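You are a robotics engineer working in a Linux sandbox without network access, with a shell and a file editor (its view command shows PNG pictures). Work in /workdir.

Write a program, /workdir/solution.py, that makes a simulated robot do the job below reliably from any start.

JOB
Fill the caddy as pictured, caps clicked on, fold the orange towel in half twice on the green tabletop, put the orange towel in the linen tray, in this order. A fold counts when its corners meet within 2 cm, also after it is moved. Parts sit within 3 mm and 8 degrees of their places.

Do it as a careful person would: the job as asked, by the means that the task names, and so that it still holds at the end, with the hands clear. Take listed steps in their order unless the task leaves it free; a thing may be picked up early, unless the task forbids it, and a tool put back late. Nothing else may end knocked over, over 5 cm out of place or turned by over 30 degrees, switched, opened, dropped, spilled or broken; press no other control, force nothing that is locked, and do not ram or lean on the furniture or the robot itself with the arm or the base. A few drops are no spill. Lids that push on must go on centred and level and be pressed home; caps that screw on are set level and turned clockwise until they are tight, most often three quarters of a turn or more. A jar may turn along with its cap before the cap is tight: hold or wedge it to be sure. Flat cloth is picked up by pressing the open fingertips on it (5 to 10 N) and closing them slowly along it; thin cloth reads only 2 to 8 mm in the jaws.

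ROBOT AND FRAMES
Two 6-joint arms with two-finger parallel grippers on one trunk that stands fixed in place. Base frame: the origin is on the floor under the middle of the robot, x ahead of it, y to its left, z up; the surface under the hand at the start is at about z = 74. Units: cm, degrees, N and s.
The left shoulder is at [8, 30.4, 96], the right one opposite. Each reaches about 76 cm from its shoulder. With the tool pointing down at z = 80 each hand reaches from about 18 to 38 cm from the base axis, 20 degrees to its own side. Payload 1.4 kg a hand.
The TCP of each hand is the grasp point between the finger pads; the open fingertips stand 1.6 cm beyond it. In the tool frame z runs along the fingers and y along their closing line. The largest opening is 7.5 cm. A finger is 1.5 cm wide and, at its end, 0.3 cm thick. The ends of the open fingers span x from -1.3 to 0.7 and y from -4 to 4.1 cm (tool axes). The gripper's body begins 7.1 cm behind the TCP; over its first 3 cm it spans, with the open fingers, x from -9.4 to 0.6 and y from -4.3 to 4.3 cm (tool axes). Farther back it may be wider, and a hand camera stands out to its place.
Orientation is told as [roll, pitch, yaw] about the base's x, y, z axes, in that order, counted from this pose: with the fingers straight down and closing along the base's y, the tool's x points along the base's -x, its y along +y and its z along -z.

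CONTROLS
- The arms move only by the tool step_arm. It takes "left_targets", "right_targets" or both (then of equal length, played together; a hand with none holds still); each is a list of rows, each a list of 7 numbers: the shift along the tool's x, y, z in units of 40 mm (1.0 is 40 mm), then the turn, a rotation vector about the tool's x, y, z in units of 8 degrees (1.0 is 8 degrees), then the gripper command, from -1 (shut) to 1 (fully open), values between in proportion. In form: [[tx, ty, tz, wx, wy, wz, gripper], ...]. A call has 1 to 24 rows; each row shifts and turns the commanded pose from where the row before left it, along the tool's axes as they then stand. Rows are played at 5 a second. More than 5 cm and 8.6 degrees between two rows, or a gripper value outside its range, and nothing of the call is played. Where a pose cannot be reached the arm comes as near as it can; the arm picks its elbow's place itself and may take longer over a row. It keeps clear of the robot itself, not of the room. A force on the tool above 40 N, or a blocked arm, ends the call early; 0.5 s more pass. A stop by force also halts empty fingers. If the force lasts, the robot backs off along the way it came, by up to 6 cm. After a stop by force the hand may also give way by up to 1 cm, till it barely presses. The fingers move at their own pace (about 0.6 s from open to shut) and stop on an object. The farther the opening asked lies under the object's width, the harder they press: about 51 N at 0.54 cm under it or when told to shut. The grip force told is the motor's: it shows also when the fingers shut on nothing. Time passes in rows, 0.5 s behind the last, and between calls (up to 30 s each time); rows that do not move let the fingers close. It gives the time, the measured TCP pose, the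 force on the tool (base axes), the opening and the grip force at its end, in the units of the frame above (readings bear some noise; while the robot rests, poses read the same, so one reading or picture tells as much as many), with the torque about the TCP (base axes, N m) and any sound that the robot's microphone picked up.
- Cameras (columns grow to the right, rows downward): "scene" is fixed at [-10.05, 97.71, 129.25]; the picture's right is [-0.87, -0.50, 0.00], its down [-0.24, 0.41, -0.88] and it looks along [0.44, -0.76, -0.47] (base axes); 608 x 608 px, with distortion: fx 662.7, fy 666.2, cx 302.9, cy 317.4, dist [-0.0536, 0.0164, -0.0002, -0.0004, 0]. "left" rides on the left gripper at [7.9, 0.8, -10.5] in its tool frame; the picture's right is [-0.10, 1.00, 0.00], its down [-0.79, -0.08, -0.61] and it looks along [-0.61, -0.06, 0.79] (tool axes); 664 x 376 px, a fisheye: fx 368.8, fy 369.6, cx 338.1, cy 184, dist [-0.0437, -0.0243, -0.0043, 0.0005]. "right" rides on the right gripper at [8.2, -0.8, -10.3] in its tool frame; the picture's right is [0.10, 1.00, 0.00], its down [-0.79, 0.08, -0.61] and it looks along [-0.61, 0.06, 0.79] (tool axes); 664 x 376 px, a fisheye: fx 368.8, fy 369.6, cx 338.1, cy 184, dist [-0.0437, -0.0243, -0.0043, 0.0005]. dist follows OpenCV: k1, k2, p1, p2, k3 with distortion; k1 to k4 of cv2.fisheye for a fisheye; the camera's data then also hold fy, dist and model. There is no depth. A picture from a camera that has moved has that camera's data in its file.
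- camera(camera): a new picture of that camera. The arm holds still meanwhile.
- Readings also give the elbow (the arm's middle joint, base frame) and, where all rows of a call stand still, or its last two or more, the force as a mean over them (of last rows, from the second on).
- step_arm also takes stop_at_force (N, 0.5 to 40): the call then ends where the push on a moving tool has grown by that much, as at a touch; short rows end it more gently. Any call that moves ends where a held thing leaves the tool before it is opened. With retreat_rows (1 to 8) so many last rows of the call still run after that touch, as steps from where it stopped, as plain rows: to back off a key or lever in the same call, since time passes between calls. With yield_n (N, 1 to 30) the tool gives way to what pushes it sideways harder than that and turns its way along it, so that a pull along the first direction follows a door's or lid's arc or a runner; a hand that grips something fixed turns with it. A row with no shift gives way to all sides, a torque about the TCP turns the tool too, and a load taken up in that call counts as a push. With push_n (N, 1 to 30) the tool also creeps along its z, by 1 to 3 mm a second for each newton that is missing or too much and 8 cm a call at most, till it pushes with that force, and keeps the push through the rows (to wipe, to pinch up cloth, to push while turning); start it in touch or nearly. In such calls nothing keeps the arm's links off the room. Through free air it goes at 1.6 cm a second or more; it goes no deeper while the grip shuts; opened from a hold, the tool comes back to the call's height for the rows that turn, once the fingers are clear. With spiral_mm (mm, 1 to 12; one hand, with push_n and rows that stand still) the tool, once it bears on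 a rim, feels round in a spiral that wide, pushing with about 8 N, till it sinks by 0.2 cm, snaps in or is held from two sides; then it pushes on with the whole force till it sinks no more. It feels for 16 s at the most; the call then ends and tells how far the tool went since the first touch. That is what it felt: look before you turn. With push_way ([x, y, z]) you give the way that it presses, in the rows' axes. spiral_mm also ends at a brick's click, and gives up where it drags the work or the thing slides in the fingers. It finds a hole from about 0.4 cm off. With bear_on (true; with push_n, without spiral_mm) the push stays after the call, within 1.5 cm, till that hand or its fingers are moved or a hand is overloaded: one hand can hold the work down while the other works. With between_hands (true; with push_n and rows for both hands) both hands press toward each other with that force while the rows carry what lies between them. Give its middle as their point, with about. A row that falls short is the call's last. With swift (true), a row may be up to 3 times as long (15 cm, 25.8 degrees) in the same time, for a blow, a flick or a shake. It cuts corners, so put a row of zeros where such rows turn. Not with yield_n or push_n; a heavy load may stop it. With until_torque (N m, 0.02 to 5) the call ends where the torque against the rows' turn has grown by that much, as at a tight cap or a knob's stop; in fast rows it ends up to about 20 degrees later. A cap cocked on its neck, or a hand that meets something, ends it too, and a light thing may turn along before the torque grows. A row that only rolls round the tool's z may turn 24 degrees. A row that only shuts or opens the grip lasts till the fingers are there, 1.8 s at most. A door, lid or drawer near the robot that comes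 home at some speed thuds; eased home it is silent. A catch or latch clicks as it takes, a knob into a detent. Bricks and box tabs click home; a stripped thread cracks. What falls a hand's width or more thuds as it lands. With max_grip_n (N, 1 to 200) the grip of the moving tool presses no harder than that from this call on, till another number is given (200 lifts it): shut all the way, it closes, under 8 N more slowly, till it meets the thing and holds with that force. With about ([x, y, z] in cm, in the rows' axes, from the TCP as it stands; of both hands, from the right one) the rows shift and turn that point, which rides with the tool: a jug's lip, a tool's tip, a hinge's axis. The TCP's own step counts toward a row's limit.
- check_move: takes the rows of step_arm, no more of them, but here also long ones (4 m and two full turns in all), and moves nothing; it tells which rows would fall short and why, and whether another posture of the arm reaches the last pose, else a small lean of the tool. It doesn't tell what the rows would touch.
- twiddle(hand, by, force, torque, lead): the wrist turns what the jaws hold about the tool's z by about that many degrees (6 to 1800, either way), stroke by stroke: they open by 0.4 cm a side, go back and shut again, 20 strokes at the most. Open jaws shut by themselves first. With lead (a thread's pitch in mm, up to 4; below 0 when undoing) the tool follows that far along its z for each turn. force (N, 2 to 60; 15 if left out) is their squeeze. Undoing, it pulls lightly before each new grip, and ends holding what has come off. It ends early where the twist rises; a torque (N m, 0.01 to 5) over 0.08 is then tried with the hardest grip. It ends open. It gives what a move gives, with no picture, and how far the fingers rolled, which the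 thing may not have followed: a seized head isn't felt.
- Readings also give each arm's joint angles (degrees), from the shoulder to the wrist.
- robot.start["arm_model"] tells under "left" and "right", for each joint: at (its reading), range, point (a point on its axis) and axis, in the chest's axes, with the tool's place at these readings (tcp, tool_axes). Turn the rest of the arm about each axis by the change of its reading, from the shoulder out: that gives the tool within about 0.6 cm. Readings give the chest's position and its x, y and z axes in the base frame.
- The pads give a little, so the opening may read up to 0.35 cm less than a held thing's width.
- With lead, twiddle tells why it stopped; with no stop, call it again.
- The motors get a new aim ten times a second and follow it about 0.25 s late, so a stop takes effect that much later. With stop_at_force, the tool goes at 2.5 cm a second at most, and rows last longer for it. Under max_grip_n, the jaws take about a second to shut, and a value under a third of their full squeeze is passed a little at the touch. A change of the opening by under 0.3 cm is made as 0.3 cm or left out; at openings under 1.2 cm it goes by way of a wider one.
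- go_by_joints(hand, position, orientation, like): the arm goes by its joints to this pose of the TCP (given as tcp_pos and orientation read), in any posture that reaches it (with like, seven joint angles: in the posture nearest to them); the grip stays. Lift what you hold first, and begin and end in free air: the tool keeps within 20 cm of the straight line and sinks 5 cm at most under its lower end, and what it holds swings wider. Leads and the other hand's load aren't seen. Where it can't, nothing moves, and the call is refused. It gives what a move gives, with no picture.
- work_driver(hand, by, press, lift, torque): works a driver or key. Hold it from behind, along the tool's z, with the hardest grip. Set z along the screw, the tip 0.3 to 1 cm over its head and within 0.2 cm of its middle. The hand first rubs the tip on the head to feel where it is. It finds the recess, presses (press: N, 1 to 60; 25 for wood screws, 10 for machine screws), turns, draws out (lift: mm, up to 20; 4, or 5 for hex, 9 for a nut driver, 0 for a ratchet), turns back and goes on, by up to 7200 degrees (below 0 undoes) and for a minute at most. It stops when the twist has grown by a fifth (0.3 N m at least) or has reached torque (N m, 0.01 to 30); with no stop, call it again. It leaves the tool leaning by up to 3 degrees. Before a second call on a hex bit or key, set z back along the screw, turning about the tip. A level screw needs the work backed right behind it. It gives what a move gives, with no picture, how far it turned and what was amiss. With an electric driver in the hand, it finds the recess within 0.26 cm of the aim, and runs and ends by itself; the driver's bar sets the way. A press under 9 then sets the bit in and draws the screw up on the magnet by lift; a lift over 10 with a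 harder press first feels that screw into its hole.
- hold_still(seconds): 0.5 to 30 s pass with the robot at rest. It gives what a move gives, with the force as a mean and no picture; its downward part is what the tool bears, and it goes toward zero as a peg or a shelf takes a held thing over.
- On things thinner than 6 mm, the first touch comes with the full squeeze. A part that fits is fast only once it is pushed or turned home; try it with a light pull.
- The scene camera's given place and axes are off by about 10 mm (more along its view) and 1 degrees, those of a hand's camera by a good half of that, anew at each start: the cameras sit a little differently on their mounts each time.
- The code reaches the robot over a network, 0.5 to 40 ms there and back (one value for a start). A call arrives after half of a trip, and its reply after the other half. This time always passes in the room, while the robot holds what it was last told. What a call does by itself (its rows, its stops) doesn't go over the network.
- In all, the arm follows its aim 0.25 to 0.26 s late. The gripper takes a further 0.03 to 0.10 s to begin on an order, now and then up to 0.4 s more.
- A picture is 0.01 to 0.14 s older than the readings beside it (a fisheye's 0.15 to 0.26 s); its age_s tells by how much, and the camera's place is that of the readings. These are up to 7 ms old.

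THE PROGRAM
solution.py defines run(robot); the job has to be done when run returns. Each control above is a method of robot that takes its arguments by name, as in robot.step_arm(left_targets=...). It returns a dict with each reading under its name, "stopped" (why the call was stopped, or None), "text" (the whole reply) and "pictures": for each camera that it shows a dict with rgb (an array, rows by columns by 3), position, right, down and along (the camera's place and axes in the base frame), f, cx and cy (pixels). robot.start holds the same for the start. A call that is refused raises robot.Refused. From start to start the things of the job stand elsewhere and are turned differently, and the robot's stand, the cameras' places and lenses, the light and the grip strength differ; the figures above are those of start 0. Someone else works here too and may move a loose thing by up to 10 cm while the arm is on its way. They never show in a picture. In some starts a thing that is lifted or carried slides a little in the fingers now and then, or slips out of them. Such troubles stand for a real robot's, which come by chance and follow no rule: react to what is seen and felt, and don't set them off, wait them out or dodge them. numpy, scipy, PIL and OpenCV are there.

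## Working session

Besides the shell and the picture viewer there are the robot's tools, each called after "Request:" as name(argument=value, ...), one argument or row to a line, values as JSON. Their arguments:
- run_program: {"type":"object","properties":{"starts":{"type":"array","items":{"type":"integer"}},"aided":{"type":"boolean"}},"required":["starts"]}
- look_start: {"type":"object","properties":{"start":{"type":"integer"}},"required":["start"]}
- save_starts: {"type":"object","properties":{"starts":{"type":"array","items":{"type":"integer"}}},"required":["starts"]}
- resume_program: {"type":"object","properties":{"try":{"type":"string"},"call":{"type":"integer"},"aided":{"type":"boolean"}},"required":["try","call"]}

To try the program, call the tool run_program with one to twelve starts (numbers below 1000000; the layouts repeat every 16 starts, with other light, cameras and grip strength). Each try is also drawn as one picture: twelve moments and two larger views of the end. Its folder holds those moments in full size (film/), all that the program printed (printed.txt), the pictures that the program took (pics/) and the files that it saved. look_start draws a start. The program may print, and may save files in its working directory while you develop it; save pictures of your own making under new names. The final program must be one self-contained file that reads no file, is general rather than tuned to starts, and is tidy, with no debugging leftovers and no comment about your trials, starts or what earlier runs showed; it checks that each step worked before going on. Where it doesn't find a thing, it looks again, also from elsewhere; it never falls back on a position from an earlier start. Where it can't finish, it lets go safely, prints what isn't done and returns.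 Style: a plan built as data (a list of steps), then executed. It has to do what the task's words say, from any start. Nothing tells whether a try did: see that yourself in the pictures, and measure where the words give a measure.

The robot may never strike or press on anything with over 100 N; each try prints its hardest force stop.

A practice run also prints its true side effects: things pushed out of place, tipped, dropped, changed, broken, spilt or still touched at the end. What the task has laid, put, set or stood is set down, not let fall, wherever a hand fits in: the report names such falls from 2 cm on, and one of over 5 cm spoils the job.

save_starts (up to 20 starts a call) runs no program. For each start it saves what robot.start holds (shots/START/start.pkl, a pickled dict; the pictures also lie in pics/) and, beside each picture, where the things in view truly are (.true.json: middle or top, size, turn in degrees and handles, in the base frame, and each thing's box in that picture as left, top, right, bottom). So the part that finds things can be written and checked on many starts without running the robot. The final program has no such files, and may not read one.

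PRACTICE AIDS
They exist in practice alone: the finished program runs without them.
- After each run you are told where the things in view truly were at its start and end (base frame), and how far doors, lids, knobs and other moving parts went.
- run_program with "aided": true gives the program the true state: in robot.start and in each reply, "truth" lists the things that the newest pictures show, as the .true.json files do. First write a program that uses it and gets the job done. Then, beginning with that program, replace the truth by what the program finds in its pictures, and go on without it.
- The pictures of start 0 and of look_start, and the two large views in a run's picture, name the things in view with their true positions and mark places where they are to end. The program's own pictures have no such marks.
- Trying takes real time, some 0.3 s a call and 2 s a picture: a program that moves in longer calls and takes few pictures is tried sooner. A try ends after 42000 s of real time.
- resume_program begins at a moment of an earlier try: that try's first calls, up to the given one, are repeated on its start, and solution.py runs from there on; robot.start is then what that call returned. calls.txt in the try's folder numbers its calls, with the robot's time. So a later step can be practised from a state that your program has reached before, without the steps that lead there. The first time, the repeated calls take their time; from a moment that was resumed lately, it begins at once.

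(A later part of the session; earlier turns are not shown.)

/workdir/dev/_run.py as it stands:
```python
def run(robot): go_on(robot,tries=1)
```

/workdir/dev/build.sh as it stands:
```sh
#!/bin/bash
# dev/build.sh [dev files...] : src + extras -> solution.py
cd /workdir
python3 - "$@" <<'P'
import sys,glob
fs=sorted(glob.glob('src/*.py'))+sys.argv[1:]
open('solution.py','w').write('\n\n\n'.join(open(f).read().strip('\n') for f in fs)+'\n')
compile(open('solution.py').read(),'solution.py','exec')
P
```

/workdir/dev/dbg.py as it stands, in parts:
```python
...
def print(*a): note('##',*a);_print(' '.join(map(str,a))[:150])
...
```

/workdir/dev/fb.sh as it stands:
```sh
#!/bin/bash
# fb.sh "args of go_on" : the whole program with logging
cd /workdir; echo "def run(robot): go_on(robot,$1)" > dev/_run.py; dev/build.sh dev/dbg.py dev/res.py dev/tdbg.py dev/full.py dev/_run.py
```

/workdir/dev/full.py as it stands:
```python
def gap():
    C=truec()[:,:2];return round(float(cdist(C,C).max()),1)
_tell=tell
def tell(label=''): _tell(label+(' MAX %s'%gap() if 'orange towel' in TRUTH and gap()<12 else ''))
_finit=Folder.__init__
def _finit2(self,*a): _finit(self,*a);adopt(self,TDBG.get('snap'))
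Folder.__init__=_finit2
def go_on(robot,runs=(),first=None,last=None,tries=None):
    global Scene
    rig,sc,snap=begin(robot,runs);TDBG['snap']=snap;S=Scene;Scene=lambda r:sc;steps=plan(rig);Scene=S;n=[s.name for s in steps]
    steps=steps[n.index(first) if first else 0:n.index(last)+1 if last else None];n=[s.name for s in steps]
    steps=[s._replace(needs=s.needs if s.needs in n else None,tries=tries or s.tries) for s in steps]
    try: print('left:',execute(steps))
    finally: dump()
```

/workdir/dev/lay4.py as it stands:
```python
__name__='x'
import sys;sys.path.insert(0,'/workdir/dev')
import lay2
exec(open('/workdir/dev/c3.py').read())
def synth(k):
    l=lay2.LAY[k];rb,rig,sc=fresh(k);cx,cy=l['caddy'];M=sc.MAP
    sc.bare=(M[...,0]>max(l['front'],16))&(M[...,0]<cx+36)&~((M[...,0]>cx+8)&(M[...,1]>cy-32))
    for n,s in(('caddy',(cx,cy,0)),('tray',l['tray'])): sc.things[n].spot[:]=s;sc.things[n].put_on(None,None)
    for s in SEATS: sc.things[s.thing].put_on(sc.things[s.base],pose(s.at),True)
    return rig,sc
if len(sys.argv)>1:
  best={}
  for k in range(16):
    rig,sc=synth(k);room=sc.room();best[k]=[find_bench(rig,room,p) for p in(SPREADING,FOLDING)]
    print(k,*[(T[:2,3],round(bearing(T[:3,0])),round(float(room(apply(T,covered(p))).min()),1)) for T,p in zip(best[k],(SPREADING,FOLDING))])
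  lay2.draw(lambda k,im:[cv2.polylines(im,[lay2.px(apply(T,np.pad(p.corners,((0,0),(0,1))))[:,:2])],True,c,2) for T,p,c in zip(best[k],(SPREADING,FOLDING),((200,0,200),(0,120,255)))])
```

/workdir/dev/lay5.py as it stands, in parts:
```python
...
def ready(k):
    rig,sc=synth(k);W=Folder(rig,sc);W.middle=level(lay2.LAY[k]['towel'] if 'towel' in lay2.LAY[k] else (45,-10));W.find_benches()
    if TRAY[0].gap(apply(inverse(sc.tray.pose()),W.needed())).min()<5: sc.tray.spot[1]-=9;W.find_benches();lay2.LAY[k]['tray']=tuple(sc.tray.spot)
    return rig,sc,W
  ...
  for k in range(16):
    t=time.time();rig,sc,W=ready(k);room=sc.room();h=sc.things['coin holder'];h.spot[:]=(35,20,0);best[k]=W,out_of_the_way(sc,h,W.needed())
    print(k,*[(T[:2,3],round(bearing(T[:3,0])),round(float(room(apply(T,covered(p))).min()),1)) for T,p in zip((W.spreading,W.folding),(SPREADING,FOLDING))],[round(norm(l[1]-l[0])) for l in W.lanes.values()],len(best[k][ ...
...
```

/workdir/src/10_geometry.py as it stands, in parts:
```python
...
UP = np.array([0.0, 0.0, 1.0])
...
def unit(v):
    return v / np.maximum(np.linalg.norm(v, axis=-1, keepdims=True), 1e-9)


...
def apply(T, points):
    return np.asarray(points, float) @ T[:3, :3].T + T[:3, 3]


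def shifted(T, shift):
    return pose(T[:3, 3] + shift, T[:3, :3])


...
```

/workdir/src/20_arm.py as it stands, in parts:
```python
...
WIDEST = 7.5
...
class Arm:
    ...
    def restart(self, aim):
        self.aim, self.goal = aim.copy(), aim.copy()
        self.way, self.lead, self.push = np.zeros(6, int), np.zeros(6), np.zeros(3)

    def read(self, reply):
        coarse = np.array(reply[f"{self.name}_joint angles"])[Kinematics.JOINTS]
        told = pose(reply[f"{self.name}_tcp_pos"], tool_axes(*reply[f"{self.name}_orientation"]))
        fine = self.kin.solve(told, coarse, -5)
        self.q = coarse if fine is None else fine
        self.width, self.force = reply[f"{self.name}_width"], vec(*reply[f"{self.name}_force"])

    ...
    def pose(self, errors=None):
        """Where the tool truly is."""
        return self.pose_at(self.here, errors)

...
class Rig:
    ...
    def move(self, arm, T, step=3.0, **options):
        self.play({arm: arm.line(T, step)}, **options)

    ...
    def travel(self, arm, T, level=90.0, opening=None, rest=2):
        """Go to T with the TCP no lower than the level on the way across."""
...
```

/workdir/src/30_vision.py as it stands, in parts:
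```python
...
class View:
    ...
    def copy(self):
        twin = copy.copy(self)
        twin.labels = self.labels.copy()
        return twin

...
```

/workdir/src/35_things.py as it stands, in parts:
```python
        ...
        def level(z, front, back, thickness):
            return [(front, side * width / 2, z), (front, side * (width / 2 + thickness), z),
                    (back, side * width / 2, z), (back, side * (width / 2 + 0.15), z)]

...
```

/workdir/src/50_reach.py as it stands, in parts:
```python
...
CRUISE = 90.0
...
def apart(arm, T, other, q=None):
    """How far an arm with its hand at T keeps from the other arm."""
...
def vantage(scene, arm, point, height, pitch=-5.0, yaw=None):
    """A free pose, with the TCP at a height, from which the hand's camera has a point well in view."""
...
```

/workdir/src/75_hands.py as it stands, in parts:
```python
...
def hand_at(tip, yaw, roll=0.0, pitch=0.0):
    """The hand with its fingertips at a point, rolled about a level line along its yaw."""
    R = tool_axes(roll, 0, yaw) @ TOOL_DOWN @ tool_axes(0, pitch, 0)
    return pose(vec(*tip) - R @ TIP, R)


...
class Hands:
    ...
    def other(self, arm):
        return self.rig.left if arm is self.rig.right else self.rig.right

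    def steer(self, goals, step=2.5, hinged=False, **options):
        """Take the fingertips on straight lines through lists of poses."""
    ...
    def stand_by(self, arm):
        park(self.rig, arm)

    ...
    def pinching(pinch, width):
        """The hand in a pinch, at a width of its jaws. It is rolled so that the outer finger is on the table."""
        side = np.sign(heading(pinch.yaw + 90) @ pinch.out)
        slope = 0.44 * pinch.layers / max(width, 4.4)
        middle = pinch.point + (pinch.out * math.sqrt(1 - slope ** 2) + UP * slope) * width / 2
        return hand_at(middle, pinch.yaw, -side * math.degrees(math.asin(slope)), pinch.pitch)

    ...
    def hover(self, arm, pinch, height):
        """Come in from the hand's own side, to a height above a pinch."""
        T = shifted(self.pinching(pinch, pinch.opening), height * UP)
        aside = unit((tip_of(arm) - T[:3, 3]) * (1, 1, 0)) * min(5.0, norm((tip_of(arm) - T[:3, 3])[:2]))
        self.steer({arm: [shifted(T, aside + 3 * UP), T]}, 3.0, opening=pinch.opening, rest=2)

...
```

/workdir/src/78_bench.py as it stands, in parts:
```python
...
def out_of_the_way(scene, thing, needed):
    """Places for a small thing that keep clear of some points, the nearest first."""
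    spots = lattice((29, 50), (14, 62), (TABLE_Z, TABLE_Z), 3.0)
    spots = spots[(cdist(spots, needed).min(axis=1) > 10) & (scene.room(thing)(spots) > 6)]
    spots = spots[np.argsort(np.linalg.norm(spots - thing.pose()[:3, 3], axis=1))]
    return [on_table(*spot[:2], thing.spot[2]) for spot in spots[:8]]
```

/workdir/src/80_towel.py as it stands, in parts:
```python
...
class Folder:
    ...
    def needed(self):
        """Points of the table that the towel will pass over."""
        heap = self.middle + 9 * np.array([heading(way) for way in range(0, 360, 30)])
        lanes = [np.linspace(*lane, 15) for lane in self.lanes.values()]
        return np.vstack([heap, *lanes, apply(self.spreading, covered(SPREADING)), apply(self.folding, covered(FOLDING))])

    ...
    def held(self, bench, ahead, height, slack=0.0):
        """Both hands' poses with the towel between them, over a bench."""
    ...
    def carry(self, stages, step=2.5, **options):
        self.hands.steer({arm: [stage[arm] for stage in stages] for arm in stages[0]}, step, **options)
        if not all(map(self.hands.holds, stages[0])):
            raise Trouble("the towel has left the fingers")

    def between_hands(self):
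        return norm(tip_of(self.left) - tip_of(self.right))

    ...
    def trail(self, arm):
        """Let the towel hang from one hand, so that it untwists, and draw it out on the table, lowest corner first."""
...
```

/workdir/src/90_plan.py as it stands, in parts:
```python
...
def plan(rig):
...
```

```bash
cd /workdir; sed -n 245,283p src/20_arm.py
```

```text
    def settle(self, arm):
        """In free air, give an arm whose aim is unknown a known one again, about where it stands."""
        for shift in ((0, 0, 0), (0, 0, 2), (-3, 0, 0), (2, 0, -1)):
            T = shifted(arm.kin.forward(arm.q), shift)
            aim = arm.kin.solve(T, arm.q, 0.3)
            if aim is None or not arm.adrift:
                continue
            try:
                reply = self.robot.go_by_joints(hand=arm.name, position=T[:3, 3].tolist(),
                                                orientation=tool_angles(T[:3, :3]).tolist(),
                                                like=np.insert(aim, 2, 0.0).tolist())
            except self.robot.Refused as refusal:
                note("refused", refusal)
                continue
            self.take(reply)
            arm.adrift = bool(reply["stopped"])
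            arm.restart(arm.q if arm.adrift else aim)

    def send(self, rows, **options):
        """Play each arm's rows. After an early stop the arms are aimed at where they stand."""
        count = len(next(iter(rows.values())))
        for first in range(0, count, 24):
            reply = self.robot.step_arm(**{f"{arm.name}_targets": rows[arm][first:first + 24] for arm in rows}, **options)
            self.take(reply)
            astray = "out of reach" in reply["text"] or (first + 24 >= count and any(arm.astray() for arm in rows))
            if astray:
                note("ASTRAY", [line for line in reply["text"].splitlines() if "reach" in line], [arm.aim - arm.q for arm in rows])
            if reply["stopped"] or astray:
                for arm in rows:
                    arm.restart(arm.q)
                    arm.adrift = True
                raise Stopped(reply["stopped"] or "the arm did not follow")

    def play(self, paths, opening=None, push=(0, 0, 0), rest=0, **options):
        """Run the arms along their paths, while the jaws go to an opening and the push grows to a force."""
        count = max(len(path) for path in paths.values())
        began = {arm: arm.q for arm in paths}
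        plans = {}
```

```bash
cd /workdir && cat > dev/lay6.py <<'E'
NODRAW=1
exec(open('/workdir/dev/lay5.py').read())
MSG=[]
def note(*a): MSG.append(a)
def shot(*a): pass
def tell(*a): pass
def fake(rig):
    def play(paths,opening=None,push=(0,0,0),rest=0,**o):
        for a,p in paths.items():
            a.q=p[-1].copy();a.restart(a.q);a.adrift=False
            if opening is not None: a.opening=opening
    rig.play=play;rig.settle=lambda a:setattr(a,'adrift',False)
    rig.set_jaws=lambda arms,o,**k:[setattr(a,'opening',o) for a in arms]
if 'NORUN' not in globals():
  for k in range(16):
    rig,sc,W=ready(k);fake(rig);L,R=rig.arms;H=W.hands
    h=sc.things['coin holder'];sp=out_of_the_way(sc,h,W.needed())
    out=[]
    for a in (L,R):
        b=H.other(a);MSG.clear()
        try:
            H.stand_by(b);H.stand_by(a)
            H.steer({a:[hand_at(apply(W.spreading,(5,a.side*20,3)),-60*a.side)]});a.opening=0;a.width=0.4
            W.middle=apply(W.spreading,(8,0,0))
            W.trail(a);s,e=W.lanes[a.name];way=unit(s-e);res=[]
            for back in (38,44,50):
                tip=e+back*way
                p=H.plan(b,tip-3.6*way,way,4.8,pitch=-5);res.append(None if p is None else (round(p.yaw),p.pitch))
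            tip=e+46*way;p=H.plan(b,tip-3.6*way,way,4.8,pitch=-5)
            for share,yaw in ((0.35,50),(0.2,20)):
                T=vantage(sc,b,level(s+share*(e-s)),CRUISE,0,-yaw*b.side);res.append(round(apart(b,T,a)));rig.travel(b,T,CRUISE,WIDEST)
            H.hover(b,p,4.0);rig.move(b,H.pinching(p,0));b.opening=0;b.width=.4
            W.span=max(W.between_hands(),24.0)
            W.carry([{arm: shifted(arm.pose(), 10 * UP) for arm in W.arms}, W.held(W.spreading, 2, 34)])
            out.append((a.name,s[:2].round(),e[:2].round(),res,MSG[:]))
        except Exception as t: out.append((a.name,'FAIL',repr(t),MSG[:]))
        for x in rig.arms: x.opening=7.5
    print(k,*out,sep='\n   ')
E
python3 dev/lay6.py 2>&1 | cut -c1-250
```

```text
0
   ('left', array([28., -8.]), array([28., 46.]), [(0, 0), (0, 0), (0, 0), 17, 24], [])
   ('right', array([22., 11.]), array([ 57., -30.]), [(40, -5), (40, -5), (40, 5), 12, 19], [])
1
   ('left', array([30., -7.]), array([34., 47.]), [(-4, -5), (-4, -5), (-4, -5), 17, 24], [])
   ('right', array([26.,  9.]), array([ 58., -35.]), [(36, -5), (36, -5), (36, -5), 12, 18], [])
2
   ('left', array([32., -6.]), array([32., 48.]), [(0, -5), (0, -5), (0, -5), 19, 24], [])
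   ('right', array([26.,  9.]), array([ 58., -35.]), [(36, -5), (36, -5), (36, -5), 12, 18], [])
3
   ('left', array([32., -6.]), array([32., 48.]), [(0, -5), (0, -5), (0, -5), 19, 24], [])
   ('right', array([28.,  8.]), array([ 57., -38.]), [(32, -5), (32, -5), (32, -5), 15, 19], [])
4
   ('left', array([36., -4.]), array([36., 50.]), [(0, -10), (0, -5), (0, -5), 19, 24], [])
   ('right', array([28.,  8.]), array([ 57., -38.]), [(32, -5), (32, -5), (32, -5), 15, 19], [])
5
   ('left', array([36., -4.]), array([36., 50.]), [(0, -10), (0, -5), (0, -5), 19, 24], [])
   ('right', array([28.,  8.]), array([ 57., -32.]), [(36, -5), (36, -5), (36, -5), 11, 17], [])
6
   ('left', array([32., -6.]), array([32., 48.]), [(0, -5), (0, -5), (0, -5), 19, 24], [])
   ('right', array([30.,  7.]), array([ 55., -41.]), [(28, -5), (28, -5), (28, -5), 15, 19], [])
7
   ('left', array([36., -4.]), array([47., 49.]), [(-12, -20), (-12, -5), (-12, -5), 18, 22], [])
   ('right', array([32.,  6.]), array([ 56., -40.]), [(28, -5), (28, -5), (28, -5), 15, 18], [])
8
   ('left', array([36., -4.]), array([36., 50.]), [(0, -10), (0, -5), (0, -5), 19, 24], [])
   ('right', array([28.,  8.]), array([ 57., -32.]), [(36, -5), (36, -5), (36, -5), 11, 17], [])
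9
   ('left', array([36., -4.]), array([47., 49.]), [(-12, -20), (-12, -5), (-12, -5), 18, 22], [])
   ('right', array([34.,  5.]), array([ 57., -37.]), [(28, -5), (28, -5), (28, -5), 15, 17], [])
10
   ('left', array([36., -4.]), array([47., 49.]), [(-12, -20), (-12, -5), (-12, -5), 18, 22], [])
   ('right', array([32.,  6.]), array([ 56., -40.]), [(28, -5), (28, -5), (28, -5), 15, 18], [])
11
   ('left', array([36., -4.]), array([47., 49.]), [(-12, -20), (-12, -5), (-12, -5), 18, 22], [])
   ('right', array([34.,  5.]), array([ 56., -44.]), [(24, -15), (24, -5), (24, -5), 17, 19], [])
12
   ('left', array([32., -6.]), array([32., 48.]), [(0, -5), (0, -5), (0, -5), 19, 24], [])
   ('right', array([30.,  7.]), array([ 55., -41.]), [(28, -5), (28, -5), (28, -5), 15, 19], [])
13
   ('left', array([36., -4.]), array([36., 50.]), [(0, -10), (0, -5), (0, -5), 19, 24], [])
   ('right', array([28.,  8.]), array([ 58., -27.]), [(40, -5), (40, -5), (40, 5), 9, 15], [])
14
   ('left', array([28., -8.]), array([28., 46.]), [(0, 0), (0, 0), (0, 0), 17, 24], [])
   ('right', array([26.,  9.]), array([ 58., -35.]), [(36, -5), (36, -5), (36, -5), 12, 18], [])
15
   ('left', array([32., -6.]), array([32., 48.]), [(0, -5), (0, -5), (0, -5), 19, 24], [])
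   ('right', array([26.,  9.]), array([ 58., -35.]), [(36, -5), (36, -5), (36, -5), 12, 18], [])
```

```bash
cd /workdir && dev/fb.sh "tries=1"
```

```text
(no output)
```

Request:
run_program(
  starts=[50,55],
  aided=true,
)

```text
start 50: the program ran to its end; ended at 1065 s after 580 calls; force stops 0; side effects: none; picture: runs/073_start50/film.png
truly, at the start (base frame, cm): shampoo bottle middle [30.0, 36.7, 79.1], turned -24.0 degrees; shower gel bottle middle [41.6, -1.2, 79.1], turned 56.0 degrees; conditioner bottle middle [23.8, 22.1, 79.1], turned -7.0 degrees; tooth mug middle [32.0, 49.7, 77.5], turned -137.0 degrees; guest soap middle [34.2, 7.7, 75.1], turned 158.0 degrees; small nail brush middle [37.7, 32.1, 75.2], turned 124.0 degrees; shower coin middle [45.4, 11.8, 75.8], turned -110.0 degrees; blue bottle cap middle [33.5, 42.7, 75.0], turned -45.0 degrees; green bottle cap middle [35.9, 16.7, 75.0], turned -14.0 degrees; pink bottle cap middle [27.6, 28.6, 75.0], turned 55.0 degrees; orange towel middle [43.0, -15.5, 76.2], its own corners [[39.0, -11.4, 74.2], [54.1, -17.4, 74.3], [50.9, -25.7, 75.2], [30.7, -9.9, 74.3]], 25% lying open; green tabletop top [52.0, -11.0, 74.0], turned 90.0 degrees; kit basket top [50.5, -45.3, 74.4], turned -84.0 degrees; token holder middle [45.6, 11.7, 74.7], turned -110.0 degrees; shower caddy middle [50.0, 26.5, 75.7], turned -90.0 degrees; leaflet middle [70.8, 21.8, 87.3], turned -82.0 degrees
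truly, at the end (base frame, cm): shampoo bottle middle [53.2, 33.7, 79.9], turned -34.0 degrees; shower gel bottle middle [53.2, 27.6, 79.9], turned 86.0 degrees; conditioner bottle middle [53.3, 21.3, 79.9], turned -9.0 degrees; tooth mug middle [46.9, 34.3, 78.3], turned -156.0 degrees; guest soap middle [46.8, 28.2, 75.9], turned -90.0 degrees; small nail brush middle [46.8, 21.5, 76.1], turned -90.0 degrees; shower coin middle [53.4, 16.8, 76.1], turned -90.0 degrees; blue bottle cap middle [53.2, 33.7, 84.9], turned -6.0 degrees; green bottle cap middle [53.2, 27.6, 84.9], turned -4.0 degrees; pink bottle cap middle [53.3, 21.3, 84.9], turned 95.0 degrees; orange towel middle [48.7, -44.6, 75.8], its own corners [[59.8, -50.4, 74.7], [59.4, -52.4, 77.4], [62.1, -50.1, 75.5], [59.8, -50.7, 75.6]], 26% lying open; green tabletop top [52.0, -11.0, 74.0], turned 90.0 degrees; kit basket top [50.1, -45.9, 74.4], turned -84.0 degrees; linen tray middle [50.1, -45.9, 76.2], turned -84.0 degrees; shower caddy middle [49.9, 26.5, 75.7], turned -90.0 degrees; token holder middle [45.4, 12.1, 74.7], turned -110.0 degrees
brush: stopped in row 7 (left hand): the held thing left the tool; the commanded pose is now the measured one
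left: []

start 55: the program ran to its end; ended at 1268 s after 703 calls; force stops 0; side effects: none; picture: runs/073_start55/film.png
truly, at the start (base frame, cm): shampoo bottle middle [31.9, 37.2, 79.1], turned 161.0 degrees; shower gel bottle middle [33.5, 44.5, 79.1], turned -62.0 degrees; conditioner bottle middle [42.3, 34.4, 79.1], turned -65.0 degrees; tooth mug middle [36.8, 25.3, 77.5], turned 148.0 degrees; guest soap middle [44.3, 19.5, 75.1], turned 107.0 degrees; small nail brush middle [47.6, 43.2, 75.2], turned -40.0 degrees; shower coin middle [50.4, 5.8, 75.8], turned -66.0 degrees; blue bottle cap middle [35.0, 15.4, 75.0], turned -60.0 degrees; green bottle cap middle [50.1, 35.2, 75.0], turned 43.0 degrees; pink bottle cap middle [52.5, -0.1, 75.0], turned -100.0 degrees; orange towel middle [54.8, -13.9, 76.1], its own corners [[54.0, -8.1, 74.2], [63.0, -21.8, 74.3], [55.5, -26.9, 75.0], [47.4, -3.0, 74.3]], 25% lying open; green tabletop top [62.0, -11.0, 74.0], turned 90.0 degrees; kit basket top [47.6, -45.5, 74.4], turned -89.0 degrees; token holder middle [50.6, 5.9, 74.7], turned -66.0 degrees; shower caddy middle [60.0, 26.5, 75.7], turned -90.0 degrees
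truly, at the end (base frame, cm): shampoo bottle middle [63.1, 33.8, 79.9], turned 154.0 degrees; shower gel bottle middle [63.1, 27.6, 79.9], turned -75.0 degrees; conditioner bottle middle [63.3, 21.4, 79.9], turned -65.0 degrees; tooth mug middle [56.9, 34.3, 78.3], turned 157.0 degrees; guest soap middle [56.8, 28.3, 75.9], turned 91.0 degrees; small nail brush middle [56.7, 21.5, 76.1], turned -90.0 degrees; shower coin middle [63.4, 16.8, 76.1], turned -90.0 degrees; blue bottle cap middle [63.1, 33.8, 84.9], turned -37.0 degrees; green bottle cap middle [63.1, 27.6, 84.9], turned 47.0 degrees; pink bottle cap middle [63.3, 21.4, 84.9], turned -57.0 degrees; orange towel middle [51.2, -13.2, 74.9], its own corners [[37.9, -0.3, 74.3], [50.6, -35.2, 74.3], [35.6, -26.6, 74.7], [49.0, 12.9, 74.3]], 55% lying open; green tabletop top [62.0, -11.0, 74.0], turned 90.0 degrees; kit basket top [47.6, -46.1, 74.4], turned -88.0 degrees; linen tray middle [47.6, -46.1, 76.2], turned -88.0 degrees; shower caddy middle [59.9, 26.6, 75.7], turned -90.0 degrees
pink cap: the fingers missed it
pink cap: it does not show where it was
pink cap: it has been moved
pink cap: it has not clicked
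brush: the left hand cannot reach [56.5 20.7 81.2]
brush: it does not go in
coin holder: it does not show where it was
coin holder: it does not show where it was
coin holder: it does not show where it was
coin holder: it does not show where it was
coin holder: it does not show where it was
coin holder: it does not show where it was
stand the coin holder aside: the coin holder could not be moved
spread the towel: the towel will not spread
coin holder: it does not show where it was
coin holder: it does not show where it was
coin holder: it does not show where it was
coin holder: it does not show where it was
coin holder: it does not show where it was
coin holder: it does not show where it was
put the coin holder back: the coin holder could not be moved
left: ['stand the coin holder aside', 'spread the towel', 'fold the towel once', 'fold the towel again', 'put the towel in the tray', 'put the coin ho
```

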